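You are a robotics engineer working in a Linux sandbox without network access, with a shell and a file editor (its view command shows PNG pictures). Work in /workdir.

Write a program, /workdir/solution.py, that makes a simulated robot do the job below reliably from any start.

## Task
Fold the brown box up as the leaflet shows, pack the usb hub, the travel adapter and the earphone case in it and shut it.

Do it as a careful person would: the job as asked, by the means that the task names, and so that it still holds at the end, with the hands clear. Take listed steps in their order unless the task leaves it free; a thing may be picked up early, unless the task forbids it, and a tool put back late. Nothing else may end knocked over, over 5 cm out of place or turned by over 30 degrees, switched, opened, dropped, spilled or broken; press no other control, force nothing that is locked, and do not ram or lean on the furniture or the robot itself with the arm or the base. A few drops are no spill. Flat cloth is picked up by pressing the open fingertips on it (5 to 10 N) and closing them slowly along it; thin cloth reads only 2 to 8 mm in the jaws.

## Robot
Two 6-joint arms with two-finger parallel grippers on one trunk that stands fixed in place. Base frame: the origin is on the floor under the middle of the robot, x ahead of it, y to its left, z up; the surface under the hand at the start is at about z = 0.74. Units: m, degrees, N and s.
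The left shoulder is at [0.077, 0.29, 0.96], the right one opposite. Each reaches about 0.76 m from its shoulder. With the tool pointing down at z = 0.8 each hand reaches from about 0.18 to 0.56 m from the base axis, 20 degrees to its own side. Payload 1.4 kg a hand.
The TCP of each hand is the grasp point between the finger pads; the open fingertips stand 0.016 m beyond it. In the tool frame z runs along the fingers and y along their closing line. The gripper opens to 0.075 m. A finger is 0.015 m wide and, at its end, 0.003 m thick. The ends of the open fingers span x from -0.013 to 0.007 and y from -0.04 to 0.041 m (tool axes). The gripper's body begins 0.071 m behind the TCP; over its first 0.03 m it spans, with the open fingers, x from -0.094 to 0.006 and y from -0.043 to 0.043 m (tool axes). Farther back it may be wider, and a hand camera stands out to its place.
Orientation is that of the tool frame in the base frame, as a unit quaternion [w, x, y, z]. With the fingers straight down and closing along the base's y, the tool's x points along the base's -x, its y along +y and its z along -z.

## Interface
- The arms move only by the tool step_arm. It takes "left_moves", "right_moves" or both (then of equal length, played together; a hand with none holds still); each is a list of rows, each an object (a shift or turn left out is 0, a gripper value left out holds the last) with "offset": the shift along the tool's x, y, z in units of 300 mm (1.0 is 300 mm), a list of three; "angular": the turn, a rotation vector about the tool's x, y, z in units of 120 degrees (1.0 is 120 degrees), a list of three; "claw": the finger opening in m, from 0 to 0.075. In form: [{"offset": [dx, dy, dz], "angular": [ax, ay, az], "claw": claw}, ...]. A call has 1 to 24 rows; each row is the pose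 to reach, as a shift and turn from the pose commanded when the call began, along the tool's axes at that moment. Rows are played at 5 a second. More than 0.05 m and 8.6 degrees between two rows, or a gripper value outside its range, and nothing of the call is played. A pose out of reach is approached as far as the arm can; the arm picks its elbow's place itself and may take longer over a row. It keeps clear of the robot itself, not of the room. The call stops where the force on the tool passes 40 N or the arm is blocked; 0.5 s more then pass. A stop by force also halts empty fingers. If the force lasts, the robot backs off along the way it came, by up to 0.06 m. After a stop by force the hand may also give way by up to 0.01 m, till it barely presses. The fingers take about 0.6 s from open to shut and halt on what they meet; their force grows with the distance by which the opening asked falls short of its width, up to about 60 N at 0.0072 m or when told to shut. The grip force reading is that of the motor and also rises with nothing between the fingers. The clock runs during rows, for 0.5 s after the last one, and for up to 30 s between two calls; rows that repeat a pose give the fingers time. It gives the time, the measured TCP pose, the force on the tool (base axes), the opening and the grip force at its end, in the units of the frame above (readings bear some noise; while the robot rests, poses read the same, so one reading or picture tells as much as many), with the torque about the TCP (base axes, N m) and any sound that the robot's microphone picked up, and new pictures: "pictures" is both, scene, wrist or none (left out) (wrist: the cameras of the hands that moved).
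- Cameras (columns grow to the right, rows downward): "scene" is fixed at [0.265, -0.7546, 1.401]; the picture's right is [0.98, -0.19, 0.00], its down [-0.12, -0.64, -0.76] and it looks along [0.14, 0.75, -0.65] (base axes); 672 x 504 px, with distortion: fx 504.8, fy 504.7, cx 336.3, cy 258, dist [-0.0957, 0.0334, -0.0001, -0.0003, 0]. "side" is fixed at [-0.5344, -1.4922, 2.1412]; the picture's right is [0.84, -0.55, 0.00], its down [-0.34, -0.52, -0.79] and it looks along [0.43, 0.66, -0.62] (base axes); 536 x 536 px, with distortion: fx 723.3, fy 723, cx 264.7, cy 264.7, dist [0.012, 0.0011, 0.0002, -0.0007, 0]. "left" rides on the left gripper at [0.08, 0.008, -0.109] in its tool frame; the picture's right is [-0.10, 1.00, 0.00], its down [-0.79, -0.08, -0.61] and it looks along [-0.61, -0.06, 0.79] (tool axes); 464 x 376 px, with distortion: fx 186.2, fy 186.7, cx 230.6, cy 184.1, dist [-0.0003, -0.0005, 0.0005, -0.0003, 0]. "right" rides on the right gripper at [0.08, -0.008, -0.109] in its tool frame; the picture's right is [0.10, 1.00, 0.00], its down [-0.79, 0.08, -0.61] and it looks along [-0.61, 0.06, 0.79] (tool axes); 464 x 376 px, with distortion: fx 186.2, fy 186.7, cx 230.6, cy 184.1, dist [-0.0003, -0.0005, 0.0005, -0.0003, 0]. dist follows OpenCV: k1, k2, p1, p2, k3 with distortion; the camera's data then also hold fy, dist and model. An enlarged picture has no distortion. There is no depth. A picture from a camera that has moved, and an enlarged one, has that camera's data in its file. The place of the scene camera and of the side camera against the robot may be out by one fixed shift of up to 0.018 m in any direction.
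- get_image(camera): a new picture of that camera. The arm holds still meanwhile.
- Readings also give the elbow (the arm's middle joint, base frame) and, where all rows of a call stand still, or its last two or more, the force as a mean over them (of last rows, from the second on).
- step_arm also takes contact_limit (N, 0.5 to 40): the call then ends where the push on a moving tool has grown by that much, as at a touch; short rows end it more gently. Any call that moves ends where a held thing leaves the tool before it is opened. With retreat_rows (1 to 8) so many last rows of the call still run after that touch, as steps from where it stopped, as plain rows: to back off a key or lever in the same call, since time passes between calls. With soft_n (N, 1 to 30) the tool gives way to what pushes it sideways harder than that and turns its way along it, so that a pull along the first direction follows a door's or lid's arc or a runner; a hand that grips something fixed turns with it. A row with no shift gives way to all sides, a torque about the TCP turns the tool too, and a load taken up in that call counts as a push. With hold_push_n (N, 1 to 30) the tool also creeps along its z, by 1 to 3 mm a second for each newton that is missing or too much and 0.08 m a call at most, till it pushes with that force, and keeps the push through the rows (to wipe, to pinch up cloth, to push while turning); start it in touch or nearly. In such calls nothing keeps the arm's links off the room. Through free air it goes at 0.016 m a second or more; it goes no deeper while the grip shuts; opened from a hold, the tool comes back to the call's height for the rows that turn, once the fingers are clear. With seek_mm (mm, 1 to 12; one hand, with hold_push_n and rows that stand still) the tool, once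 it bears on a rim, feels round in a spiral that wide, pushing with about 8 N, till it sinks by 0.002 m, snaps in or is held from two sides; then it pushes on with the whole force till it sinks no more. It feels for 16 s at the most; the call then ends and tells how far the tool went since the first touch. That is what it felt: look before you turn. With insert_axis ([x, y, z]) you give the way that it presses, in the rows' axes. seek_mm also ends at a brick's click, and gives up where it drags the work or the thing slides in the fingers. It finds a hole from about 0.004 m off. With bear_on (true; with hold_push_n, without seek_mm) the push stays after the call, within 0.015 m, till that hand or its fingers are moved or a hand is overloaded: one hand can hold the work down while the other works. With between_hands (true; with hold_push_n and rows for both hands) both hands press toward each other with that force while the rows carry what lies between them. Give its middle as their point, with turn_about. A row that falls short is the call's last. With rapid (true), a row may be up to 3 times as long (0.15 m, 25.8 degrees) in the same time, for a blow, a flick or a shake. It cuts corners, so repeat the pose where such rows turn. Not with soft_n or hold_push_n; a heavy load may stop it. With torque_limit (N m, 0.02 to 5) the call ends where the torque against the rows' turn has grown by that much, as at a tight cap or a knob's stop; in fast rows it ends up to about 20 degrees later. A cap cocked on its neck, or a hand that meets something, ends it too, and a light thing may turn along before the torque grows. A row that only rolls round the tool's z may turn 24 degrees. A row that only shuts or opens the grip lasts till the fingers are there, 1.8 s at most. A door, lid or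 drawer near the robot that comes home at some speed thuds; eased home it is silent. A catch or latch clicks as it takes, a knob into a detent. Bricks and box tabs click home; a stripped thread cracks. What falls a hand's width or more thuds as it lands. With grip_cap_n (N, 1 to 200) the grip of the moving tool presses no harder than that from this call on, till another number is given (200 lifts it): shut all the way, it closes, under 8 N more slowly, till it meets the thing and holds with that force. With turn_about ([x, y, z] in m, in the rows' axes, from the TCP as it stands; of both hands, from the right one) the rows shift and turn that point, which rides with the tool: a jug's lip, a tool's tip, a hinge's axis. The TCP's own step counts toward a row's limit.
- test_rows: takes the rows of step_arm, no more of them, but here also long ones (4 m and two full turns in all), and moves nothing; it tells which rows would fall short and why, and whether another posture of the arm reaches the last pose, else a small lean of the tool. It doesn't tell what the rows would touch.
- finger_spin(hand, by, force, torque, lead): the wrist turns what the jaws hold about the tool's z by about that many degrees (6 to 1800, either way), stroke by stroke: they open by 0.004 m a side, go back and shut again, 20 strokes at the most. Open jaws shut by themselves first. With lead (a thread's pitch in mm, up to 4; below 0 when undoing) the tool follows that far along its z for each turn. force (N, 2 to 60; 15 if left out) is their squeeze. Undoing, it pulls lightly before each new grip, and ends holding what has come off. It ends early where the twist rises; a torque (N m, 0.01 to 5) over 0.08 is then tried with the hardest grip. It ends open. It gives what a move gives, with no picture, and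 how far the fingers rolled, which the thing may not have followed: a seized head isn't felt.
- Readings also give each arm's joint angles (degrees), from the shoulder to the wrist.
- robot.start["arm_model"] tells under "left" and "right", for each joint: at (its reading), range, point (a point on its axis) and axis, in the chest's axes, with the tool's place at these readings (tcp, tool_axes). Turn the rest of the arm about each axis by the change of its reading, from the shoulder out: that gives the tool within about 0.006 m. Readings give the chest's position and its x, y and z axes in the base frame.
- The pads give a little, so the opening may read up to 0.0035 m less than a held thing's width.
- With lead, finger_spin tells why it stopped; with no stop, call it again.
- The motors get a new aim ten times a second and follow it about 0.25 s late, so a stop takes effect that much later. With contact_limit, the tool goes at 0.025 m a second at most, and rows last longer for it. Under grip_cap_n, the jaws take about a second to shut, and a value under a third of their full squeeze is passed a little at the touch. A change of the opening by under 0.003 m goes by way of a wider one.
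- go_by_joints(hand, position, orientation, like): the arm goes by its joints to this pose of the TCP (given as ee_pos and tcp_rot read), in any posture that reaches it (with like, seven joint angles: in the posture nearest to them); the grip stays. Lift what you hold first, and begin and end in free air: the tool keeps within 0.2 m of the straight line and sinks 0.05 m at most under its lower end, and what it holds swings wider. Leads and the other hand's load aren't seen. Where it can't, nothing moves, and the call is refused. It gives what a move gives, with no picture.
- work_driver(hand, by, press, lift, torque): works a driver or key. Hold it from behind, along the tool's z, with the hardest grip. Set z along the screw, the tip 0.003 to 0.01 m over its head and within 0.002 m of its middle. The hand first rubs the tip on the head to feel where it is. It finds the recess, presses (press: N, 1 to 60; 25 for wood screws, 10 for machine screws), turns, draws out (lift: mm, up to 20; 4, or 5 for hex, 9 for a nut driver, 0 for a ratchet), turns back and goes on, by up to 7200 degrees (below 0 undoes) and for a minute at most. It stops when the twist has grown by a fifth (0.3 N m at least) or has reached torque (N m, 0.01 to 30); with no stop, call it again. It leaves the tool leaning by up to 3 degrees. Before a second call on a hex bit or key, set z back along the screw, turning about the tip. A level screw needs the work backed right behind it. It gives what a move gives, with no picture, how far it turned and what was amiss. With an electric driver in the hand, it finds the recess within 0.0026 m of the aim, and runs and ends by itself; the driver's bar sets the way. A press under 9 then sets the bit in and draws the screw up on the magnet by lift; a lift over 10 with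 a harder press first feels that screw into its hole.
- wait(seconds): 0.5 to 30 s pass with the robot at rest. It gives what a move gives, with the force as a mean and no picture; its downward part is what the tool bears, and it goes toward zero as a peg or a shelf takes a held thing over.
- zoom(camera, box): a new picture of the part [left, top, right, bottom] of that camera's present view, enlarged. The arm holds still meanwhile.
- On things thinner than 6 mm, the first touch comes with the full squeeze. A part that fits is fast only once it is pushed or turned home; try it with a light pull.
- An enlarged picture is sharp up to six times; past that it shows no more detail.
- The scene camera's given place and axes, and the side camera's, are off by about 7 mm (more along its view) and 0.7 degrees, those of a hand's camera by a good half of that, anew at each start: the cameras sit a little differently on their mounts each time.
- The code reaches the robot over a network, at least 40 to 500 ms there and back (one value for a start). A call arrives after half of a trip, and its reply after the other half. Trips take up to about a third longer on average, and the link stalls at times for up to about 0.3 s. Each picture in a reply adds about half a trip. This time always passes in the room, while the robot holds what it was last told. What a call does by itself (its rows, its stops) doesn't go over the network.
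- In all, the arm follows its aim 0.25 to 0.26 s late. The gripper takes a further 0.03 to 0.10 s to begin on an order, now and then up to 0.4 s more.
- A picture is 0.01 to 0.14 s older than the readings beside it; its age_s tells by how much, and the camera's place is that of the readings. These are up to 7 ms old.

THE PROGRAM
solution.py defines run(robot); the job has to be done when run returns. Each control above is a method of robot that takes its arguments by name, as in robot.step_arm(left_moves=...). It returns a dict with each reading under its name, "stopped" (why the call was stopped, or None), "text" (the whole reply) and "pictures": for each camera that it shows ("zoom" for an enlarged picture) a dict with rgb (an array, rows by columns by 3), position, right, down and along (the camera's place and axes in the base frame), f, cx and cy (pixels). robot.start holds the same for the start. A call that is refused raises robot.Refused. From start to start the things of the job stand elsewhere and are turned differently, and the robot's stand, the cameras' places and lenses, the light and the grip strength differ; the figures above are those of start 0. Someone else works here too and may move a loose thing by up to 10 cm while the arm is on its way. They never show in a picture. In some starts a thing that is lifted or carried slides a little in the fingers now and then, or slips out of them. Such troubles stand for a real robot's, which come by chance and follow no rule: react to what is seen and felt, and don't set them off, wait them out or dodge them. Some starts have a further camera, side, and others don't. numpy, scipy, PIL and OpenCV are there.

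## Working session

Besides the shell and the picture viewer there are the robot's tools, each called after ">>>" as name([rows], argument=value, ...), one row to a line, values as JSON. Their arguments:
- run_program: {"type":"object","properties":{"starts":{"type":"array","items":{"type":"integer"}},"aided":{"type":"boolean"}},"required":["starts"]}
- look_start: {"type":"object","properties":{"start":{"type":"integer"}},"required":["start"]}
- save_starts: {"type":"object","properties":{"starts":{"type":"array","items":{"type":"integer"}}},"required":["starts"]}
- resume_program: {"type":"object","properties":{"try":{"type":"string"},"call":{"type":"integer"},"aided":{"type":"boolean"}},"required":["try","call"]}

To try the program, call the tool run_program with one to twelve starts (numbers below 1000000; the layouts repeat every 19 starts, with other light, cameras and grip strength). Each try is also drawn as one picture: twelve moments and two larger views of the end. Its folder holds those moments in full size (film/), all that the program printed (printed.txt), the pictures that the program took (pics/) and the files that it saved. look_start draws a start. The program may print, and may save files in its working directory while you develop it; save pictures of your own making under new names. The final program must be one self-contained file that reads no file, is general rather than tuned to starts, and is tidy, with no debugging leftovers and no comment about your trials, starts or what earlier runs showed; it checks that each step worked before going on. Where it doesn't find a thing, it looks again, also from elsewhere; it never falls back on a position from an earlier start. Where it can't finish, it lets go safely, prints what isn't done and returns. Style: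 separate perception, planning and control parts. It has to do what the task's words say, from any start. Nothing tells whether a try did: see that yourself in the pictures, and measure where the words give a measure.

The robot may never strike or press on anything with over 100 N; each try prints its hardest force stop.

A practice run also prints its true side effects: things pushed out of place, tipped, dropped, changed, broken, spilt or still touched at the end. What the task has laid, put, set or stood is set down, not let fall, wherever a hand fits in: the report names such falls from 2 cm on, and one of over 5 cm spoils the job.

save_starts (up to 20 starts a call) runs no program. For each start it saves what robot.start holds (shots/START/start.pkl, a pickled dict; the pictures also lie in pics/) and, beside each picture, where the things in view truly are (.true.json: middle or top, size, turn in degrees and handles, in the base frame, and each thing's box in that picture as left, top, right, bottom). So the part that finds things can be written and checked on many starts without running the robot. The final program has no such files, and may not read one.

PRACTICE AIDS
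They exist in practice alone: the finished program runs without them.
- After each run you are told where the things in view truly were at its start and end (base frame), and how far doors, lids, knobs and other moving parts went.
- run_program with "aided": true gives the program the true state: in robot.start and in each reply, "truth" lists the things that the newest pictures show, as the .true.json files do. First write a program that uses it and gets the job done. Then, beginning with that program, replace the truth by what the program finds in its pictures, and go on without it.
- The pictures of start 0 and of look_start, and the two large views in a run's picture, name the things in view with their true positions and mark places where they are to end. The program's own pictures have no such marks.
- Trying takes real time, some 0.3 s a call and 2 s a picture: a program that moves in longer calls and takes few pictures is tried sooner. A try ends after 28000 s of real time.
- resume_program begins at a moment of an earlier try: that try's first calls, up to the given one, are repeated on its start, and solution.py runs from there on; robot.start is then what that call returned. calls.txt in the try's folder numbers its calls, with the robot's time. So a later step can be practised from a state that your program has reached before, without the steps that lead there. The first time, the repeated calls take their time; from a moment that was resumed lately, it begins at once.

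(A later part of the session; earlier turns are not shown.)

```bash
cd /workdir; cat src/g_fold.py
```

```text
PRESSES = [(45, 6, 9), (52, 18, 9), (52, 8, 12), (45, 20, 6)]


class Folder(Worker):
    """The single folds."""

    def bite(self, hand, crease, R, behind, down, inward):
        """One finger pins the card behind the crease; the other takes the flat panel's edge and levers it up.

        Gives how far behind the crease the finger was, and whether the edge stayed in the jaws."""
        arms, c = self.arms, crease
        wide = min(75, c.length + behind + 7)
        flat, roll, span, held = -np.degrees(3 / wide), 32, None, False

        def jaws(angle, width, z=2):
            return self.pose(np.r_[(c.point - behind * c.out)[:2], z] + c.along(angle) * width / 2, c.turn(angle) @ R)

        def load(angle, width, force, outer=0.0, pull=0.0):
            lever = c.along(angle) * width / 2
            return self.push(-UP * force * (1 - outer) - c.out * pull, -lever) + self.push(-UP * force * outer, lever)
        arms.follow({hand: jaws(flat, wide, 14)}, claw={hand: wide * MM}, grip_cap_n=200)
        try:
            arms.follow({hand: [jaws(flat, wide, 3), (jaws(flat, wide), load(0, wide, 5, 0.5)),
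                                (jaws(flat, wide), load(0, wide, down, 0.25))]}, 0.004)
            arms.follow({hand: [(jaws(flat, wide - 8), load(0, wide, down, 0.25, inward))]},
                        claw={hand: (c.length - 14) * MM}, rest=6, grip_cap_n=13)
            span = arms.width(hand) / MM
            arms.follow({hand: [(jaws(a, span - a / 12), load(a, span, down, -0.06, inward))
                                for a in np.linspace(2, roll, 7)]}, turn=2.6, rest=0, carrying=True)
            held = arms.width(hand) > (c.length - 5) * MM and arms.reply[hand + "_gripper_force"] > 2
            if held:
                arms.wait(2)
            arms.follow({hand: [(jaws(roll, span), load(roll, span, down)), (jaws(roll, wide), load(roll, wide, down / 2))]},
                        0.008, 5, claw={hand: wide * MM})
        except Trouble as trouble:
            held = None if "force" in str(trouble) else False
        arms.follow({hand: [jaws(flat if span is None else roll, wide), jaws(flat, wide, 24)]}, 0.008, claw={hand: wide * MM})
        arms.follow({hand: jaws(flat, wide, 60)}, 0.03, rest=2)
        return span and span - c.length, held

    def prise(self, hand, crease, R, least, inward=3, view=None):
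        """Bite at a flat panel till its edge stands off the table by this angle, as seen from the view or from above."""
        behind, down, home, wide = 13, 22, self.box.state[:3].copy(), min(75, crease.length + 20)
        above = np.r_[(crease.point + crease.out * (wide / 2 - 13))[:2], 60], R, wide * MM
        self.stand_by(OTHER[hand])
        for _ in range(9):
            if self.box.doubt(crease.name) > 4:
                self.look_from(hand, *(view or above))
            if self.box.angle(crease.name) >= least:
                return
            if np.abs((self.box.state[:3] - home) / (0.014, 0.02, 6)).max() > 1:
                self.place_box(home)
                self.stand_by(OTHER[hand])
            if self.arms.aim(hand).gap(self.pose(*above[:2]))[0] > 0.02 or self.arms.width(hand) < 0.04:
                self.look_from(hand, *above)
            was, held = self.bite(hand, crease, R, behind, down, inward)
            self.box.expect(crease.name, max(self.box.angle(crease.name), 18 if held else 8), 9)
            if held is None:
                down = max(17, down - 2)
            elif not held and was is not None and was > -8:
                behind = np.clip(behind + np.clip(8.5 - was, -2.5, 2.5), 7, 17)
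        raise Trouble("the %s doesn't come off the table" % crease.name)

    def sweep(self, hand, crease, R, top, anchor):
        """The outer finger of the open jaws carries a raised panel over to this angle. Gives the angle that it felt.

        It pushes toward the anchor where the card is held, so that the card doesn't swing round that."""
        arms, c, gap, radius, start = self.arms, crease, 45, crease.length - 13, self.box.angle(crease.name)
        inward = -R[:, 1] * np.sign(R[:, 1] @ c.out) * gap / 2
        slant = np.clip((anchor - c.point) @ c.axis / 140, -0.45, 0.45) * c.axis

        def at(point, force):
            return self.pose(point + inward, R), self.push(force - slant * (force @ c.out), -inward)

        def edge(angle):
            return np.maximum(c.point + c.along(angle) * c.length - c.face(angle) * 1.5 - UP * 15, (-1e3, -1e3, 0))

        def onto(angle):
            return c.point + c.along(angle) * radius - c.face(angle) * np.interp(angle, (90, 180), (1.5, 3.5))
        first = start if start > 33 else 0
        self.travel({hand: at(edge(first) + c.out * 10 + UP * 8, 0 * UP)[0]}, gap * MM)
        self.box.expect(c.name, sprung(top), 25)
        if first:
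            arms.follow({hand: at(edge(first) + c.out * 6, 0 * UP)[0]}, 0.006)
        else:
            arms.follow({hand: [at(edge(0) + c.out * 9, 0 * UP), at(edge(0) + c.out * 7, -UP), at(edge(0), -UP - c.out),
                                at(edge(0), -UP - c.out * 5)]}, 0.004)
        if first < 70:
            arms.follow({hand: [at(edge(a), c.face(a) * c.moment(a - first) / c.length
                                   - c.along(a) * np.interp(a, (45, 75), (3 if first else 4, 0)))
                                for a in np.arange(max(first, 16), 77, 5)]}, 0.008, rest=0)
        angle, bias = max(90, first + 15), np.zeros(3)
        for _ in range(12):
            force = c.face(angle) * c.moment(angle) / radius * np.clip((angle - first) / 45, 0, 1)
            arms.follow({hand: [at(onto(angle), force + bias)]}, 0.005)
            miss = self.finger(hand, c.out) - onto(angle)
            felt = angle + np.degrees(np.arctan2(miss @ c.face(angle), radius + miss @ c.along(angle)))
            if felt > top - 2 or top <= 90:
                break
            bias += c.face(angle) * (angle == top) - 0.13 * (miss - c.axis * (miss @ c.axis))
            bias *= min(1, 8 / np.linalg.norm(bias))
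            angle = min(top, max(angle, felt + 16))
        arms.wait(4 if top > 90 else 1)
        arms.follow({hand: [at(onto(angle), force * 0.7)]
                     + [at(onto(a) + c.out * 2, 0 * UP) for a in np.linspace(angle - 20, 0.5 * angle, 5)]}, 0.012)
        return felt

    def fold(self, hand, crease, R, least, top, holder, measure, staged=False):
        """Fold a panel past its place, at first to the angle top, till it stays at least at this angle.

        If staged, it is only stood up at first, and measured anew."""
        highest = top + 11
        for _ in range(6):
            before = self.box.angle(crease.name)
            self.look_from(hand, (*crease.point[:2], 75), R, 0.045)
            self.hold(OTHER[hand], *holder, 21, 2 * crease.out)
            felt = self.sweep(hand, crease, R, 90 if staged and before < 33 else top, vec(*holder[0]))
            self.box.either(({crease.name: max(sprung(felt) - 2, before)}, 6), ({crease.name: before}, 10),
                            ({crease.name: (sprung(felt) + before) / 2}, 10))
            measure()
            angle = self.box.angle(crease.name)
            if angle >= least:
                return
            if angle < before + 5 < 38:
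                break
            if angle > least - 14:
                top = min(highest, felt + (least + 2.5 - angle) / KEPT)
        raise Trouble("the %s doesn't stay up" % crease.name)

    def clamp(self, hand, k):
        """Pinch a side from above and hold it upright."""
        angle = self.box.angle(END[k] + " side")
        R = ry(k * (90 - angle)) @ rx(-38 * SIDE[hand]) @ rz(-90 * SIDE[hand]) @ DOWN
        pose = self.pose((k * (81.5 + 30 * np.cos(np.radians(angle))), 48 * SIDE[hand], 33), R)
        self.travel({hand: pose}, 0.034)
        self.arms.settle(hand)
        self.arms.grip(hand, 0.0, rows=6, grip_cap_n=25)
        if self.arms.width(hand) < 0.0008:
            raise Trouble("the jaws missed the side")
        self.arms.follow({hand: [(pose, self.push(-10 * UP))]})

    def swing_ear(self, hand, k, name, top):
        """The shut fingers push an ear of an upright side round, into the box."""
        end, start = SIDE[hand], min(self.box.angle(name), 30) - 7
        c = Crease(name, (k * 81.5, end * 83.3, 13), (0, end, 0), 58, 46, (-k, 0, 0))

        def way(angle, off):
            R = (ry(-k * np.interp(angle, (60, 130), (0, 5))) @ rx(-end * np.interp(angle, (60, 130), (15, 27)))
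                 @ rz(60 * end) @ DOWN)
            n = c.face(angle)
            return self.pose(c.point + c.along(angle) * 42 - n * (off + 6.5 * abs(n @ R[:, 0]) + 2 * abs(n @ R[:, 1])), R)
        self.travel({hand: way(start - 8, 13.5).shifted(0.06 * UP)})
        self.look(hand)
        self.arms.follow({hand: way(start - 8, 13.5)})
        self.box.either(({name: sprung(top)}, 6), ({name: start + 7}, 20))
        self.arms.follow({hand: [(way(a, 1.5), self.push(c.face(a) * c.moment(a) / 42))
                                 for a in np.linspace(start, top, 12)]}, 0.012)
        self.arms.wait(4)
        self.arms.follow({hand: [way(a, 13.5) for a in np.linspace(top, 85, 5)]}, 0.012)

    def wall_finger(self, y, z, lean, gap=0, force=(0, 0)):
        """The left hand with its inner finger at this place in the box's middle plane."""
        R = rx(-lean) @ DOWN
        half = R[:, 1] * gap / 2
        return self.pose(vec(0, y, z) + half, R), self.push((0, *force), -half)

    def roll_wall(self):
        """Raise the front wall from its end and turn the inner wall over the ears, into the opening jaws."""
        arms, at, bias = self.arms, self.wall_finger, np.zeros(2)
        angles = vec(*map(self.box.angle, FRONT_FLAT[0]))
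        y, z = wall_point(*angles)
        flat = angles[0] < 20 and angles.sum() < 50
        self.travel({"left": at(y + 17, z + 12, 30, 0 if flat else 48)[0]}, 0.0 if flat else 0.048)
        self.box.either(FRONT_SPRUNG, FRONT_SLIPPED, FRONT_FLAT, FRONT_LOCKED)
        if flat:
            arms.follow({"left": [at(y + 13, z, 30), at(y + 6, z, 30)]}, 0.005)
            arms.settle("left", 0.0015, 1)
            arms.follow({"left": [at(y, z, 30, 0, (-1, 0)), at(y - 2, z + 1, 30, 0, (-3, 0))]
                         + [at(*p, 30, 0, (f, 0)) for *p, f in [(184, 16, -2.5), (180, 27, -2), (171, 43, -1.6),
                                                                (159, 57, -1.3), (146, 68, -1.2)] if p[1] > z + 5]}, 0.006)
            over = [(134, 75, 12), (122, 79, 24), (110, 81, 36), (97, 80, 48), (80, 76, 48), (66, 68, 48)]
        else:
            arms.follow({"left": [at(y + 8, z + 2, 30, 48), at(y, z, 30, 48, (-1, 0))]}, 0.006)
            over = [(*wall_point(*angles + (vec(76, 30, 74) - angles) * t), 48) for t in (0.2, 0.4, 0.6, 0.8)]
        for y, z, lean, gap, force in [(y, z, 29, gap, (-1.3, -0.5)) for y, z, gap in over] + [
                (58, 57, 22, 48, (-1.5, -1.5)), (56, 51, 18, 47, (-1, -2)), (56, 45, 14, 45, (-1, -2.5)),
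                (60, 36, 9, 40, (-1, -3)), (67, 28, 3, 30, (-1, -3))]:
            arms.follow({"left": [at(y, z, lean, gap, bias + force)]}, 0.004, 3, claw={"left": gap * MM})
            miss = self.finger("left", (0, -1, 0))[1:] - (y, z)
            bias = vec(np.clip(bias[0] - 0.15 * miss[0], -5, 5), np.clip(bias[1] - 0.3 * miss[1], -4, 2))

    def pinch_wall(self):
        """Squeeze the front wall and the inner wall together."""
        arms, at = self.arms, self.wall_finger
        arms.follow({"left": [at(72, 23, 0, 22, (0, -3))]}, 0.006, claw={"left": 0.02}, rest=2)
        arms.follow({"left": [at(78, 21, 0, 10, (0, -4))]}, 0.006, claw={"left": 0.0}, grip_cap_n=200, rest=10)
        if not 0.005 < arms.width("left") < 0.014:
            raise Trouble("the front wall isn't rolled in")

    def click_wall(self):
        """The right hand bears on the rolled wall while the left jaws, lightly shut, slide down it to take the tabs home."""
        arms = self.arms
        _, y, _ = self.finger("left")

        def jaws(z, down=0, lean=17):
            return self.pose((10, y, z), ry(lean) @ DOWN), self.push(-down * UP)
        for n, (lean, beyond, squeeze) in enumerate(PRESSES):
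            R = rx(lean) @ rz(-45) @ DOWN
            arms.grip("left", 0.013, rows=3)
            arms.follow({"left": jaws(36)}, 0.006, 3, rest=2)
            arms.grip("left", 0.0, rows=5, grip_cap_n=30)
            if not n:
                self.travel({"right": self.pose((-62, -20, 85), R)})
            arms.follow({"right": self.pose((-62, y + beyond, 72), R)})
            on_top = self.pose((-62, y + beyond, 58), R)
            with suppress(Trouble):
                arms.follow({"right": [on_top, (on_top, self.push(-0.95 * arms.firmest("right") * UP))]}, 0.004, rest=2)
                arms.grip("left", 0.0, rows=2, grip_cap_n=squeeze)
                arms.follow({"left": [jaws(34, min(2.6 * squeeze, 27))]}, 0.004, rest=4)
            if arms.clicks >= 2:
                break
            arms.follow({"left": jaws(30)})
        self.box.either(*[FRONT_LOCKED] if arms.clicks >= 2 else [FRONT_SPRUNG, FRONT_LOCKED])
        arms.follow({"left": jaws(30), "right": on_top}, 0.012, rest=0)
        arms.follow({"right": [on_top.shifted(0.016 * UP), self.pose((-62, -20, 90), R)]}, 0.012)
        arms.grip("left", 0.03, grip_cap_n=200)
        arms.follow({"left": [jaws(44), jaws(64, 0, 8), jaws(90, 0, 0)]}, 0.015, slack=0.03, rest=2)

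    def raise_back(self):
        """Pull the lid up by its near wing, so that the back wall's crease yields and the lid's doesn't."""
        arms, x = self.arms, -77.2 - 31 * np.cos(np.radians(self.box.angle("near wing")))

        def turned(angle):
            return rx(np.interp(angle, (20, 70), (12, -1))) @ rz(90) @ DOWN

        def at(angle, pull):
            point = lid_point(angle, angle * 0.1, 133, 29, x - angle / 25)
            out = unit(point - (x, -86.5, 0))
            return (self.pose(point, turned(angle)),
                    self.push(out * pull + vec(0, out[2], -out[1]) * crease_moment(167, angle) / 170))
        start = self.box.angle("back wall"), self.box.angle("lid")
        self.look_from("right", lid_point(*start, 133, 75, x), turned(start[0]), 0.026)
        self.hold("left", (-20, 5, 3), rx(-43) @ rz(-90) @ DOWN, 14)
        arms.follow({"right": self.pose(lid_point(*start, 133, 29, x), turned(start[0]))})
        arms.grip("right", 0.0, rows=6, grip_cap_n=12)
        if arms.width("right") < 0.0008:
            raise Trouble("the jaws missed the wing")
        self.box.either(LID_RAISED, ({"back wall": 8, "lid": 0}, 8))
        arms.follow({"right": [at(a, 2.5) for a in np.linspace(start[0] + 10, 83, 7)]}, 0.015, slack=0.025, carrying=True)
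        arms.wait(3)
        arms.follow({"right": [at(a, 1) for a in (65, 45)]}, 0.015, slack=0.025)
        arms.grip("right", 0.02, grip_cap_n=200)
        tip = arms.aim("right")
        arms.follow({"right": tip.shifted(-0.05 * tip.R[:, 2] + 0.02 * self.box.frame.R[:, 1])})

    def close_lid(self):
        """The right hand brings the lid over from behind; the left one holds the box, then tucks the flap in."""
        arms, steep, mild = self.arms, rx(-57) @ DOWN, rx(-24) @ DOWN

        def left(pull):
            return self.pose((0, 83, 52), steep), self.push((0, -pull, -16))

        def right(wall, lid, along, more=0.0, forward=0.0):
            a = np.radians(wall + lid)
            force = vec(0, np.sin(a), np.cos(a)) * (max(crease_moment(155, lid), 64) / along + more)
            return (self.pose(lid_point(wall, lid, along), rx(np.interp(lid, (0, 60), (50, 30))) @ DOWN),
                    self.push(force + (0, forward, 0)))

        def tuck(y, force):
            return self.pose((0, y, 63), mild), self.push((0, *force))

        def lid_angle():
            _, y, z = self.finger("right")
            return 90 - np.degrees(np.arctan2(z - 52.4, y + 86.5))
        self.look_from("left", (0, 100, 95), rx(-40) @ DOWN)
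        self.hold("left", (0, 83, 53), steep, 16)
        behind = rx(50) @ DOWN
        self.travel({"right": self.pose((0, -345, 150), behind)})
        arms.follow({"right": self.pose((0, -320, 40), behind)}, 0.03)
        self.box.either(LID_SPRUNG, LID_AJAR, LID_SHUT)
        arms.follow({"right": [(self.pose((0, -200, 36), behind), self.push((0, 1, 0))), right(50, 0, 40)],
                     "left": [left(2)]}, 0.012)
        arms.follow({"right": [right(65, 0, 40), right(80, 5, 40), right(88, 12, 40)], "left": [left(3)]}, 0.008)
        arms.follow({"right": [right(89, a, 40, 0, 0.5) for a in (30, 45, 55)], "left": [left(2)]}, 0.004)
        arms.follow({"right": [right(89, 60, 60, 0, 1), right(89, 64, 85, 0, 1.5), right(89, 64, 80)]}, 0.005)
        arms.follow({"left": [self.pose(p, steep) for p in ((0, 83, 54), (0, 90, 62), (0, 125, 64))]
                     + [self.pose((0, 125, 63), mild)]}, 0.012)
        arms.follow({"right": [right(89, 73, 80)]}, 0.004)
        arms.follow({"left": [tuck(102, (0, 0)), tuck(86, (-2, 0))],
                     "right": [right(89, 73, 80), right(89, 72, 80, 0.5, 1)]}, 0.005)
        arms.follow({"left": [tuck(72, (-3.5, 0))], "right": [right(88, 71, 80, 1, 1.5)]}, 0.004)
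        for more in (3, 5, 7):
            arms.follow({"right": [right(88, 82, 80, more, 1.5)], "left": [tuck(72, (-3.5, 1))]}, 0.004, rest=3)
            if lid_angle() > 79.5:
                break
        arms.follow({"left": [self.pose((0, 100, 68), mild)], "right": [right(89, 84, 80, 3, 0.5)]}, 0.008)
        for more in (3, 6, 9):
            arms.follow({"right": [right(89, 90, 80, more)]}, 0.004, rest=4)
            if lid_angle() > 88.5:
                break
        arms.follow({h: [arms.aim(h), arms.aim(h).shifted(0.008 * UP), arms.aim(h).shifted(0.07 * UP)] for h in HANDS})
```

```bash
cd /workdir/runs; for s in 0 1; do echo == $s; grep VARIANT 098_start$s/log.txt; sed -n '/STEP 10/,/STEP 11/p' 098_start$s/log.txt | cut -c1-200 | head -60; done
```

```text
== 0
[0 0] VARIANT 0 [(45, 6, 9), (52, 18, 9), (52, 8, 12), (45, 20, 6)]
[415 907] STEP 10 lock the front wall real 914 cpu 15
[419 916]  look l 392 19 -1.8 (397 20 -2) Ffe=86(85) Fbe=90(91) a185/0.97
[422 920]  look l 390 20 -1.9 (397 20 -2) Ns=85(84) Nbe=90 a211/0.95
[429 935]   T  l [ -0.2 195.9   0.3] e[-0.2 -0.1 -1.9] F[0 0 0] w0 r [ -3.8 -58.8   1.6] e[-3.8 -2.8 -0.4] F[  0   0 -18] w0 box 397 20 -2 z0 fw=0 top=2 in=11
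[432 942]   T  l [ -2.1 146.1  66.1] e[-2.1  0.1 -1.9] F[ 0 -1  0] w0 r [ -3.7 -58.9   1.6] e[-3.7 -2.9 -0.4] F[  0   0 -18] w0 box 397 20 -2 z0 fw=32 top=13 in=26
[434 943]   T  l [ -2.2 143.5  69.3] e[-2.2  4.2 -2.8] F[ 0 -1  0] w12 r [ -3.7 -58.9   1.5] e[-3.7 -2.9 -0.5] F[  0   0 -18] w0 box 397 20 -2 z0 fw=39 top=12 in=26
[436 945]   T  l [ -1.8 135.4  72.1] e[-1.8  2.9 -1.1] F[ 0 -2  0] w24 r [ -3.7 -58.9   1.5] e[-3.7 -2.9 -0.5] F[  0   0 -18] w0 box 397 20 -2 z0 fw=49 top=13 in=27
[438 947]   T  l [  0.1 125.5  74.1] e[ 0.1 -0.2  1.9] F[ 0 -2  1] w36 r [ -3.7 -58.9   1.5] e[-3.7 -2.9 -0.5] F[  0   0 -18] w0 box 397 20 -2 z0 fw=61 top=11 in=24
[440 948]   T  l [  2.9 118.5  70. ] e[2.9 0.5 1.6] F[ 0 -2  0] w48 r [ -3.7 -58.9   1.5] e[-3.7 -2.9 -0.5] F[  0   0 -18] w0 box 397 20 -2 z0 fw=72 top=9 in=21
[442 951]   T  l [ 2.9 96.3 66.6] e[ 2.9 -4.7  2.2] F[ 0 -2  0] w48 r [ -3.7 -58.9   1.5] e[-3.7 -2.9 -0.5] F[  0   0 -18] w0 box 397 20 -2 z0 fw=89 top=9 in=20
[444 953]   T  l [ 2.9 87.6 62.8] e[2.9 0.6 6.5] F[ 0 -2 -1] w48 r [ -3.6 -58.9   1.5] e[-3.6 -2.9 -0.5] F[  0   0 -18] w0 box 397 20 -2 z0 fw=91 top=16 in=28
[446 955]   T  l [ 3.5 78.1 50.6] e[ 3.5 -2.1  2.6] F[ 0 -2 -4] w48 r [ -3.7 -58.8   1.5] e[-3.7 -2.8 -0.5] F[  0   0 -18] w0 box 397 20 -2 z0 fw=91 top=50 in=30
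[448 956]   T  l [ 3.7 78.1 48.2] e[ 3.7 -0.2  4.5] F[ 0 -1 -5] w48 r [ -3.7 -58.8   1.5] e[-3.7 -2.8 -0.5] F[  0   0 -18] w0 box 397 20 -2 z0 fw=91 top=58 in=31
[450 958]   T  l [ 4.  77.3 48. ] e[ 4.  -0.5  8.5] F[ 0 -1 -6] w44 r [ -3.7 -58.8   1.5] e[-3.7 -2.8 -0.5] F[  0   0 -18] w0 box 397 20 -2 z0 fw=91 top=60 in=33
[452 960]   T  l [ 4.  76.7 44.7] e[ 4.  -3.  11.9] F[ 0 -1 -7] w40 r [ -3.7 -58.8   1.5] e[-3.7 -2.8 -0.5] F[  0   0 -18] w0 box 397 20 -2 z0 fw=91 top=55 in=54
[454 962]   T  l [ 0.6 73.1 21.7] e[ 0.6 -8.8 -5.5] F[ 0 -1 -7] w30 r [ -3.6 -58.8   1.5] e[-3.6 -2.8 -0.5] F[  0   0 -18] w0 box 397 20 -2 z0 fw=88 top=89 in=58
[456 963]   T  l [-0.  76.9 21. ] e[-0.  -6.1 -2. ] F[ 0  0 -3] w20 r [ -3.7 -58.8   1.5] e[-3.7 -2.8 -0.5] F[  0   0 -18] w0 box 397 20 -2 z0 fw=89 top=95 in=65
[458 966]   T  l [ 0.3 76.7 20.9] e[ 0.3 -6.3 -0.1] F[ 0  0 -4] w17 r [ -3.7 -58.8   1.5] e[-3.7 -2.8 -0.5] F[  0   0 -18] w0 box 397 20 -2 z0 fw=90 top=84 in=79
[458 966]  LET GO  line 1694, in pinch_wall <-  line 1889, in lock_front <-  line 1808, in attempt <- Traceback (most recent call last): sol.Trouble: the front wall isn't rolled in
[470 988]  look l 395 11 -2.4 (399 11 -2) Ns=85(86) Fs=87(86) Nfe=83(85) Nbe=90(91) fw=59(52) top=30(50) in=66(46) a184/0.95
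[473 992]  look l 393 12 -2.5 (399 11 -2) Ns=85(86) Fs=88(86) Nbe=90 a217/0.98
[480 1007]   T  l [-2.8 94.4 62. ] e[-2.8 -4.1  1.1] F[ 0 -1  0] w48 r [ -6.5 -58.1   0.9] e[-6.5 -2.1 -1.1] F[  0   0 -18] w0 box 399 11 -2 z0 fw=52 top=50 in=46
[482 1008]   T  l [ 2.7 89.1 61.8] e[ 2.7 -5.1  2.1] F[ 0 -1  0] w48 r [ -6.5 -58.1   0.9] e[-6.5 -2.1 -1.1] F[  0   0 -18] w0 box 399 11 -2 z0 fw=52 top=50 in=46
[484 1010]   T  l [ 3.4 90.5 60.2] e[3.4 0.7 2.4] F[ 0 -1 -1] w48 r [ -6.5 -58.1   0.9] e[-6.5 -2.1 -1.1] F[  0   0 -18] w0 box 399 11 -2 z0 fw=49 top=50 in=46
[486 1012]   T  l [ 3.7 91.9 57.4] e[3.7 6.2 1.8] F[ 0 -1 -2] w48 r [ -6.5 -58.1   0.9] e[-6.5 -2.1 -1.1] F[  0   0 -18] w0 box 399 11 -2 z0 fw=46 top=56 in=46
[488 1013]   T  l [ 3.6 90.9 55.1] e[3.6 9.1 1.9] F[ 0 -1 -2] w48 r [ -6.5 -58.1   0.9] e[-6.5 -2.1 -1.1] F[  0   0 -18] w0 box 399 11 -2 z0 fw=44 top=69 in=46
[490 1015]   T  l [ 2.9 91.9 50.2] e[ 2.9 11.6  2.2] F[ 0 -3 -4] w49 r [ -6.5 -58.2   0.9] e[-6.5 -2.2 -1.1] F[  0   0 -18] w0 box 399 11 -2 z0 fw=42 top=70 in=46
[492 1017]   T  l [ 3.1 92.1 47. ] e[ 3.1 13.8  3.3] F[ 0 -4 -5] w47 r [ -6.4 -58.2   0.9] e[-6.4 -2.2 -1.1] F[  0   0 -18] w0 box 399 11 -2 z0 fw=40 top=72 in=46
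[494 1018]   T  l [ 3.4 90.1 46.1] e[ 3.4 12.3  6.6] F[ 0 -6 -6] w46 r [ -6.4 -58.2   0.9] e[-6.4 -2.2 -1.1] F[  0   0 -18] w0 box 399 11 -2 z0 fw=42 top=76 in=42
[496 1020]   T  l [ 3.5 97.5 33.8] e[ 3.5 17.7  0.9] F[ 0 -6 -7] w40 r [ -6.3 -58.3   0.9] e[-6.3 -2.3 -1.1] F[  0   0 -18] w0 box 399 11 -2 z0 fw=23 top=81 in=46
[498 1022]   T  l [  2.3 100.8  26. ] e[ 2.3 18.8 -1.2] F[ 0 -6 -7] w30 r [ -6.3 -58.4   0.9] e[-6.3 -2.4 -1.1] F[  0   0 -18] w0 box 399 11 -2 z0 fw=14 top=87 in=50
[499 1024]   MSG stopped in row 6 (left hand): the held thing left the tool; the commanded pose is now the measured one
[503 1027]   T  l [  2.9 109.   28. ] e[ 2.9 26.   5. ] F[ 0  0 -3] w13 r [ -6.3 -58.7   1.1] e[-6.4 -2.7 -0.9] F[  0   0 -18] w0 box 399 11 -2 z0 fw=-0 top=72 in=61
[504 1028]   MSG stopped in row 2 (left hand): the force on the tool passed its limit at 40 N (the readings are from after the stop); the commanded pose is now the measured one
[507 1030]   T  l [  1.2 130.8  42.1] e[-0.   3.8  1.6] F[0 0 0] w2 r [ -2.6 -56.5   5.4] e[ 0.5 -0.4  0.5] F[0 0 0] w0 box 399 11 -2 z0 fw=-0 top=48 in=55
[507 1030]  LET GO  line 1234, in send <-  line 1242, in play <-  line 1267, in follow <-  line 88, in f sol.Trouble: stopped in row 2 (left hand): the force on the tool passed its limit at 40 N (the 
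[519 1050]  look l 394 10 -2.2 (399 11 -2) Ns=85(86) Nfe=83(85) Ffe=86(85) Nbe=90(91) fw=24(13) top=31(48) in=56(46) a171/0.88
[522 1055]  look l 392 12 -2.2 (399 11 -2) Ns=87(86) Nbe=90 fw=19(13) in=59(46) a220/0.95
[529 1070]   T  l [ -0.7 146.   52.4] e[-0.7 -4.3  1.7] F[ 0 -1  0] w48 r [ -3.1 -57.5   1.8] e[-3.1 -1.5 -0.2] F[  0   0 -18] w0 box 399 11 -2 z0 fw=13 top=48 in=46
[531 1072]   T  l [  0.2 131.8  54.8] e[ 0.2 -4.2 -2.6] F[ 0 -1  0] w48 r [ -3.1 -57.6   1.8] e[-3.1 -1.6 -0.2] F[  0   0 -18] w0 box 399 11 -2 z0 fw=22 top=50 in=47
[533 1074]   T  l [  0.8 116.9  60.2] e[ 0.8 -3.9 -0.4] F[ 0 -1  0] w48 r [ -3.1 -57.6   1.8] e[-3.1 -1.6 -0.2] F[  0   0 -18] w0 box 399 11 -2 z0 fw=24 top=50 in=46
[535 1076]   T  l [  0.  103.2  61.3] e[ 0.  -2.4  1.1] F[0 0 0] w48 r [ -3.1 -57.6   1.8] e[-3.1 -1.6 -0.2] F[  0   0 -18] w0 box 399 11 -2 z0 fw=24 top=50 in=46
[537 1078]   T  l [ 1.  94.  57.9] e[1.  2.8 1. ] F[0 0 0] w48 r [ -3.  -57.6   1.8] e[-3.  -1.6 -0.2] F[  0   0 -18] w0 box 399 11 -2 z0 fw=24 top=57 in=50
[539 1080]   T  l [ 1.7 85.7 48.7] e[1.7 5.5 0.7] F[ 0  0 -1] w48 r [ -2.9 -57.7   1.9] e[-2.9 -1.7 -0.1] F[  0   0 -18] w0 box 399 11 -2 z0 fw=24 top=68 in=58
[541 1081]   T  l [ 1.6 86.6 45. ] e[1.6 8.2 1.2] F[ 0 -1 -2] w48 r [ -3.  -57.7   1.9] e[-3.  -1.7 -0.1] F[  0   0 -18] w0 box 399 11 -2 z0 fw=21 top=69 in=60
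[543 1083]   T  l [ 1.2 83.6 38.3] e[ 1.2  5.8 -1.3] F[ 0 -2 -3] w45 r [ -2.9 -57.7   1.9] e[-2.9 -1.7 -0.1] F[  0   0 -18] w0 box 399 11 -2 z0 fw=22 top=78 in=64
[545 1085]   T  l [ 0.9 83.4 33.5] e[0.9 3.6 0.6] F[ 0 -3 -2] w40 r [ -2.8 -57.7   1.9] e[-2.8 -1.7 -0.1] F[  0   0 -18] w0 box 399 11 -2 z0 fw=22 top=83 in=67
[547 1086]   T  l [-0.9 77.  28.5] e[-0.9 -5.   1.3] F[ 0 -3 -3] w30 r [ -2.9 -57.7   1.9] e[-2.9 -1.7 -0.1] F[  0   0 -18] w0 box 399 11 -2 z0 fw=21 top=84 in=72
[549 1088]   T  l [-0.9 82.4 22. ] e[-0.9 -0.6 -1. ] F[ 0  0 -3] w20 r [ -2.8 -57.7   1.9] e[-2.8 -1.7 -0.1] F[  0   0 -18] w0 box 400 11 -2 z0 fw=10 top=84 in=79
[551 1091]   T  l [-1.  84.  18.3] e[-1.   1.  -2.7] F[ 0  0 -4] w0 r [ -2.8 -57.7   1.8] e[-2.8 -1.7 -0.2] F[  0   0 -18] w0 box 400 11 -2 z0 fw=13 top=86 in=83
[551 1091]  LET GO  line 1694, in pinch_wall <-  line 1889, in lock_front <-  line 1808, in attempt <- Traceback (most recent call last): sol.Trouble: the front wall isn't rolled in
[562 1111]  look l 394 10 -2.1 (400 11 -2) Ns=87(84) Fs=86(85) Ffe=85(86) Nbe=90(91) Fbe=91(91) fw=21(19) top=35(50) in=60(46) a200/0.92
[565 1116]  look l 391 8 -2.0 (400 11 -2) Nbe=90 fw=20(19) a228/0.98
[572 1130]   T  l [ -0.6 141.8  51.8] e[-0.6 -3.9  1.3] F[ 0 -1  0] w48 r [ -5.  -57.9   1.1] e[-5.  -1.9 -0.9] F[  0   0 -18] w0 box 400 11 -2 z0 fw=19 top=50 in=46
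[574 1132]   T  l [ -1.7 130.7  53.6] e[-1.7 -1.8 -2.9] F[ 0 -1  0] w48 r [ -4.9 -58.    1.1] e[-4.9 -2.  -0.9] F[  0   0 -18] w0 box 400 11 -2 z0 fw=25 top=53 in=48
[576 1134]   T  l [ -0.4 116.3  57.5] e[-0.4 -2.2 -1.7] F[ 0 -1  0] w48 r [ -4.9 -58.    1.1] e[-4.9 -2.  -0.9] F[  0   0 -18] w0 box 400 11 -2 z0 fw=24 top=50 in=46
[578 1136]   T  l [ -0.1 102.4  59.1] e[-0.1 -1.9 -0. ] F[ 0 -1  1] w48 r [ -4.8 -58.    1.1] e[-4.8 -2.  -0.9] F[  0   0 -18] w0 box 400 11 -2 z0 fw=24 top=51 in=46
[580 1138]   T  l [ 0.  91.9 58.6] e[0.  1.2 2.5] F[0 0 1] w48 r [ -4.8 -58.    1.1] e[-4.8 -2.  -0.9] F[  0   0 -18] w0 box 400 11 -2 z0 fw=30 top=62 in=53
[582 1140]   T  l [ 0.1 86.7 52.4] e[0.1 6.5 4.4] F[ 0 -1 -1] w48 r [ -4.8 -58.    1.1] e[-4.8 -2.  -0.9] F[  0   0 -18] w0 box 400 11 -2 z0 fw=31 top=66 in=56
[584 1142]   T  l [-0.  92.1 43.6] e[-0.  13.8 -0.2] F[ 0 -1 -3] w47 r [ -4.8 -58.    1.1] e[-4.8 -2.  -0.9] F[  0   0 -18] w0 box 400 11 -2 z0 fw=22 top=70 in=57
== 1
[0 0] VARIANT 1 [(52, 18, 9), (52, 8, 9), (45, 20, 12), (45, 6, 6)]
[361 809] STEP 10 lock the front wall real 805 cpu 13
[365 819]  look l 394 30 -1.0 (401 24 -1) Ffe=83(83) a171/0.92
[368 823]  look l 393 31 -0.9 (401 24 -1) Nbe=90 a215/0.96
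[375 839]   T  l [ -0.5 196.5   0.9] e[-0.5  0.5 -1.1] F[0 0 0] w0 r [ -4.3 -58.5   1.9] e[-4.3 -2.5 -0.2] F[  0   0 -18] w0 box 401 24 -1 z0 fw=0 top=1 in=11
[377 844]   T  l [ -2.7 147.9  66.5] e[-2.7  1.9 -1.5] F[ 0 -1  0] w0 r [ -4.4 -58.6   1.8] e[-4.4 -2.6 -0.2] F[  0   0 -18] w0 box 401 24 -1 z0 fw=30 top=13 in=28
[379 846]   T  l [ -2.5 145.7  68.9] e[-2.5  6.4 -3.2] F[ 0 -1  0] w12 r [ -4.4 -58.5   1.8] e[-4.4 -2.5 -0.2] F[  0   0 -18] w0 box 401 24 -1 z0 fw=38 top=12 in=26
[381 847]   T  l [ -2.  135.4  73.2] e[-2.   2.9  0. ] F[ 0 -2  1] w24 r [ -4.4 -58.6   1.8] e[-4.4 -2.6 -0.2] F[  0   0 -18] w0 box 401 24 -1 z0 fw=50 top=11 in=26
[383 849]   T  l [ -0.  126.3  74.1] e[-0.   0.5  1.9] F[ 0 -3  1] w36 r [ -4.4 -58.7   1.8] e[-4.4 -2.7 -0.2] F[  0   0 -18] w0 box 401 24 -1 z0 fw=62 top=10 in=23
[385 851]   T  l [  0.9 117.   69. ] e[ 0.9 -1.   0.6] F[ 0 -3  0] w48 r [ -4.4 -58.7   1.8] e[-4.4 -2.7 -0.2] F[  0   0 -18] w0 box 401 24 -1 z0 fw=74 top=8 in=20
[387 854]   T  l [ -0.8 100.   66.2] e[-0.8 -1.   1.8] F[ 0 -3  0] w48 r [ -4.4 -58.7   1.7] e[-4.4 -2.7 -0.3] F[  0   0 -18] w0 box 401 24 -1 z0 fw=88 top=7 in=20
[389 856]   T  l [-1.3 89.4 60.9] e[-1.3  2.4  4.6] F[ 0 -2  0] w48 r [ -4.2 -58.8   1.7] e[-4.2 -2.8 -0.3] F[  0   0 -18] w0 box 401 24 -1 z0 fw=91 top=16 in=29
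[391 858]   T  l [-2.9 81.7 53. ] e[-2.9  1.5  5. ] F[ 0 -3 -3] w47 r [ -4.2 -58.8   1.7] e[-4.2 -2.8 -0.3] F[  0   0 -18] w0 box 401 24 -1 z0 fw=91 top=46 in=29
[393 860]   T  l [-2.7 80.8 49.2] e[-2.7  2.5  5.5] F[ 0 -3 -5] w48 r [ -4.2 -58.9   1.8] e[-4.2 -2.9 -0.2] F[  0   0 -18] w0 box 401 24 -1 z0 fw=91 top=57 in=30
[395 862]   T  l [-1.6 77.5 47.2] e[-1.6 -0.3  7.6] F[ 0 -3 -6] w45 r [ -3.9 -59.1   1.5] e[-3.9 -3.1 -0.5] F[  0   0 -18] w0 box 401 24 -1 z0 fw=91 top=63 in=34
[397 864]   T  l [-3.5 68.7 29.9] e[ -3.5 -11.1  -3. ] F[ 0 -3 -7] w40 r [ -3.9 -59.    1.5] e[-3.9 -3.  -0.5] F[  0   0 -18] w0 box 401 24 -1 z0 fw=90 top=87 in=37
[399 866]   T  l [-2.8 71.1 24.2] e[ -2.8 -10.8  -3. ] F[ 0 -1 -6] w30 r [ -4.  -59.    1.5] e[-4.  -3.  -0.5] F[  0   0 -18] w0 box 401 24 -1 z0 fw=89 top=97 in=44
[401 869]   T  l [-1.8 75.5 22.7] e[-1.8 -7.5 -0.3] F[ 0  0 -3] w21 r [ -3.9 -59.1   1.4] e[-3.9 -3.1 -0.6] F[  0   0 -18] w0 box 401 24 -1 z0 fw=89 top=97 in=62
[403 872]   T  l [-1.4 75.7 22.4] e[-1.4 -7.3  1.4] F[ 0  0 -4] w18 r [ -3.8 -59.2   1.4] e[-3.8 -3.2 -0.6] F[  0   0 -18] w0 box 401 24 -1 z0 fw=90 top=87 in=74
[403 872]  LET GO  line 1694, in pinch_wall <-  line 1889, in lock_front <-  line 1808, in attempt <- Traceback (most recent call last): sol.Trouble: the front wall isn't rolled in
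[415 894]  look l 392 23 -0.7 (398 18 -1) Fs=85(85) Ffe=83(83) Nbe=90(91) Fbe=91(92) fw=59(52) top=30(55) in=68(44) a177/0.95
[418 898]  look l 392 27 -0.7 (398 18 -1) Ns=87(88) Fs=86(85) Nbe=90 Fbe=91(92) a205/0.98
[425 913]   T  l [-3.2 95.4 59.5] e[-3.2 -2.3 -0.7] F[ 0 -1  0] w48 r [ -7.3 -57.7   1.3] e[-7.3 -1.7 -0.8] F[  0   0 -18] w0 box 398 18 -1 z0 fw=52 top=55 in=44
[427 915]   T  l [ 0.1 90.5 60.7] e[ 0.1 -3.2  1.7] F[ 0 -1  0] w48 r [ -7.3 -57.7   1.3] e[-7.3 -1.7 -0.7] F[  0   0 -18] w0 box 398 18 -1 z0 fw=52 top=55 in=44
[429 917]   T  l [ 0.1 90.9 58.7] e[0.1 1.5 1.4] F[ 0 -1 -1] w48 r [ -7.2 -57.7   1.3] e[-7.2 -1.7 -0.7] F[  0   0 -18] w0 box 398 18 -1 z0 fw=50 top=58 in=44
[431 919]   T  l [ 0.2 91.5 57.2] e[0.2 6.1 2. ] F[ 0 -1 -2] w48 r [ -7.2 -57.7   1.2] e[-7.2 -1.7 -0.8] F[  0   0 -18] w0 box 398 18 -1 z0 fw=48 top=61 in=44
[433 921]   T  l [ 0.3 91.3 55.5] e[0.3 9.6 2.6] F[ 0 -2 -2] w48 r [ -7.  -57.9   1.2] e[-7.  -1.9 -0.8] F[  0   0 -18] w0 box 398 18 -1 z0 fw=47 top=68 in=44
[435 923]   T  l [-0.1 88.7 53.4] e[-0.1  8.5  5.4] F[ 0 -4 -4] w48 r [ -7.  -57.9   1.2] e[-7.  -1.9 -0.8] F[  0   0 -18] w0 box 398 18 -1 z0 fw=49 top=70 in=42
[437 924]   T  l [ 0.2 85.2 53.6] e[0.2 6.9 9.9] F[ 0 -4 -5] w48 r [ -7.  -57.9   1.2] e[-7.  -1.9 -0.8] F[  0   0 -18] w0 box 398 18 -1 z0 fw=52 top=70 in=42
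[439 926]   T  l [ 1.2 83.4 52.9] e[ 1.2  5.6 13.3] F[ 0 -5 -6] w45 r [ -7.  -58.    1.2] e[-7.  -2.  -0.8] F[  0   0 -18] w0 box 398 18 -1 z0 fw=55 top=74 in=39
[441 928]   T  l [ 1.2 81.2 52.2] e[ 1.2  1.5 19.3] F[ 0 -6 -7] w41 r [ -7.  -58.    1.2] e[-7.  -2.  -0.8] F[  0   0 -18] w0 box 398 18 -1 z0 fw=59 top=77 in=37
[443 930]   T  l [ 1.8 80.7 51.6] e[ 1.8 -1.3 24.4] F[ 0 -6 -7] w30 r [ -7.  -58.    1.2] e[-7.  -2.  -0.8] F[  0   0 -18] w0 box 398 18 -1 z0 fw=65 top=81 in=32
[445 932]   T  l [ 2.1 84.5 51.7] e[ 2.1  1.5 28.7] F[ 0  0 -3] w20 r [ -7.  -58.1   1.3] e[-7.  -2.1 -0.7] F[  0   0 -18] w0 box 398 18 -1 z0 fw=68 top=80 in=34
[447 936]   T  l [ 2.7 90.9 51.5] e[ 2.7  7.9 30.5] F[ 0  0 -4] w0 r [ -7.  -58.    1.1] e[-7.  -2.  -0.9] F[  0   0 -18] w0 box 398 18 -1 z0 fw=68 top=83 in=30
[447 936]  LET GO  line 1694, in pinch_wall <-  line 1889, in lock_front <-  line 1808, in attempt <- Traceback (most recent call last): sol.Trouble: the front wall isn't rolled in
[458 956]  look l 392 24 -0.6 (398 18 -1) Nbe=90(91) Fbe=91(92) in=62(39) a177/0.95
[461 960]  look l 391 27 -0.8 (398 18 -1) Nbe=90 a209/1.00
[468 975]   T  l [-2.8 95.7 64.6] e[-2.8 -3.7  1.6] F[ 0 -1  0] w48 r [ -6.  -57.1   1.5] e[-6.  -1.1 -0.5] F[  0   0 -18] w0 box 398 18 -1 z0 fw=52 top=55 in=39
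[470 977]   T  l [-1.3 91.6 63. ] e[-1.3 -3.1  1.6] F[ 0 -1  0] w48 r [ -6.  -57.1   1.5] e[-6.  -1.1 -0.5] F[  0   0 -18] w0 box 398 18 -1 z0 fw=52 top=55 in=41
[472 979]   T  l [ 0.9 89.4 60.1] e[ 0.9 -0.8  1. ] F[ 0 -1 -1] w48 r [ -5.9 -57.1   1.5] e[-5.9 -1.1 -0.5] F[  0   0 -18] w0 box 398 18 -1 z0 fw=52 top=56 in=44
[474 981]   T  l [ 1.1 90.  58.2] e[1.1 4.2 1.7] F[ 0 -1 -1] w48 r [ -5.9 -57.1   1.5] e[-5.9 -1.1 -0.5] F[  0   0 -18] w0 box 398 18 -1 z0 fw=50 top=60 in=44
[476 983]   T  l [ 1.3 90.1 56.3] e[1.3 8.3 2.7] F[ 0 -1 -2] w48 r [ -5.8 -57.2   1.5] e[-5.8 -1.2 -0.5] F[  0   0 -18] w0 box 398 18 -1 z0 fw=48 top=67 in=44
[478 985]   T  l [ 1.4 88.7 53.6] e[1.4 8.4 5.6] F[ 0 -3 -3] w48 r [ -5.9 -57.1   1.5] e[-5.9 -1.1 -0.5] F[  0   0 -18] w0 box 398 18 -1 z0 fw=48 top=69 in=44
[480 986]   T  l [ 1.6 85.6 53.3] e[1.6 7.2 9.5] F[ 0 -4 -5] w48 r [ -5.8 -57.2   1.5] e[-5.8 -1.2 -0.5] F[  0   0 -18] w0 box 398 18 -1 z0 fw=51 top=70 in=44
[482 988]   T  l [ 1.7 84.8 51.5] e[ 1.7  7.  11.9] F[ 0 -5 -6] w45 r [ -5.8 -57.2   1.5] e[-5.8 -1.2 -0.5] F[  0   0 -18] w0 box 398 18 -1 z0 fw=53 top=74 in=43
[484 990]   T  l [ 2.7 82.5 51.3] e[ 2.7  2.7 18.4] F[ 0 -6 -7] w41 r [ -5.8 -57.2   1.6] e[-5.8 -1.2 -0.5] F[  0   0 -18] w0 box 398 18 -1 z0 fw=57 top=78 in=38
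[486 992]   T  l [ 2.8 82.3 51.1] e[ 2.8  0.3 23.9] F[ 0 -6 -7] w31 r [ -5.8 -57.3   1.5] e[-5.8 -1.3 -0.5] F[  0   0 -18] w0 box 398 18 -1 z0 fw=62 top=74 in=42
[488 994]   T  l [ 3.3 85.6 51.6] e[ 3.3  2.6 28.6] F[ 0  0 -3] w20 r [ -5.8 -57.1   1.6] e[-5.9 -1.1 -0.4] F[  0   0 -18] w0 box 398 18 -1 z0 fw=66 top=77 in=38
[490 998]   T  l [ 3.7 88.  51.1] e[ 3.7  5.  30.1] F[ 0  0 -4] w0 r [ -5.7 -57.2   1.6] e[-5.7 -1.2 -0.4] F[  0   0 -18] w0 box 398 18 -1 z0 fw=62 top=78 in=36
[490 998]  LET GO  line 1694, in pinch_wall <-  line 1889, in lock_front <-  line 1808, in attempt <- Traceback (most recent call last): sol.Trouble: the front wall isn't rolled in
[501 1018]  look l 392 24 -0.9 (398 18 -1) Nbe=90(91) in=67(43) a181/0.95
[504 1022]  look l 392 27 -1.0 (398 18 -1) Ffe=83(83) Nbe=90 in=67(43) a202/0.95
[511 1037]   T  l [-0.6 93.8 61.2] e[-0.6 -3.4  0.8] F[ 0 -1  0] w48 r [ -6.2 -58.5   1.3] e[-6.2 -2.5 -0.7] F[  0   0 -18] w0 box 398 18 -1 z0 fw=52 top=55 in=43
[513 1039]   T  l [ 1.  89.2 61.2] e[ 1.  -4.   2.1] F[ 0 -1  0] w48 r [ -6.2 -58.4   1.3] e[-6.2 -2.4 -0.7] F[  0   0 -18] w0 box 398 18 -1 z0 fw=53 top=55 in=43
[515 1041]   T  l [ 3.2 89.6 59.4] e[3.2 0.4 2.1] F[ 0 -1 -1] w48 r [ -6.2 -58.4   1.3] e[-6.2 -2.4 -0.7] F[  0   0 -18] w0 box 398 18 -1 z0 fw=51 top=58 in=43
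[517 1042]   T  l [ 3.4 90.  58.1] e[3.4 4.7 2.8] F[ 0 -1 -2] w48 r [ -6.2 -58.4   1.3] e[-6.2 -2.4 -0.7] F[  0   0 -18] w0 box 398 18 -1 z0 fw=49 top=61 in=43
[519 1044]   T  l [ 3.8 92.4 54.5] e[ 3.8 10.8  1.5] F[ 0 -2 -2] w48 r [ -6.2 -58.4   1.3] e[-6.2 -2.4 -0.7] F[  0   0 -18] w0 box 398 18 -1 z0 fw=44 top=66 in=43
[521 1046]   T  l [ 3.  89.2 52.7] e[3.  8.9 4.7] F[ 0 -3 -4] w48 r [ -6.2 -58.5   1.4] e[-6.2 -2.5 -0.7] F[  0   0 -18] w0 box 398 18 -1 z0 fw=47 top=71 in=43
[523 1048]   T  l [ 4.2 85.5 53.3] e[4.2 7.1 9.5] F[ 0 -4 -5] w48 r [ -6.2 -58.5   1.4] e[-6.2 -2.5 -0.6] F[  0   0 -18] w0 box 398 18 -1 z0 fw=50 top=72 in=43
[525 1050]   T  l [ 4.2 83.8 52.4] e[ 4.2  5.9 12.9] F[ 0 -5 -6] w45 r [ -6.2 -58.5   1.3] e[-6.2 -2.5 -0.7] F[  0   0 -18] w0 box 398 18 -1 z0 fw=53 top=74 in=40
[527 1052]   T  l [ 4.8 81.1 52. ] e[ 4.8  1.3 19.1] F[ 0 -6 -7] w40 r [ -6.2 -58.5   1.3] e[-6.2 -2.5 -0.7] F[  0   0 -18] w0 box 398 18 -1 z0 fw=57 top=79 in=36
```

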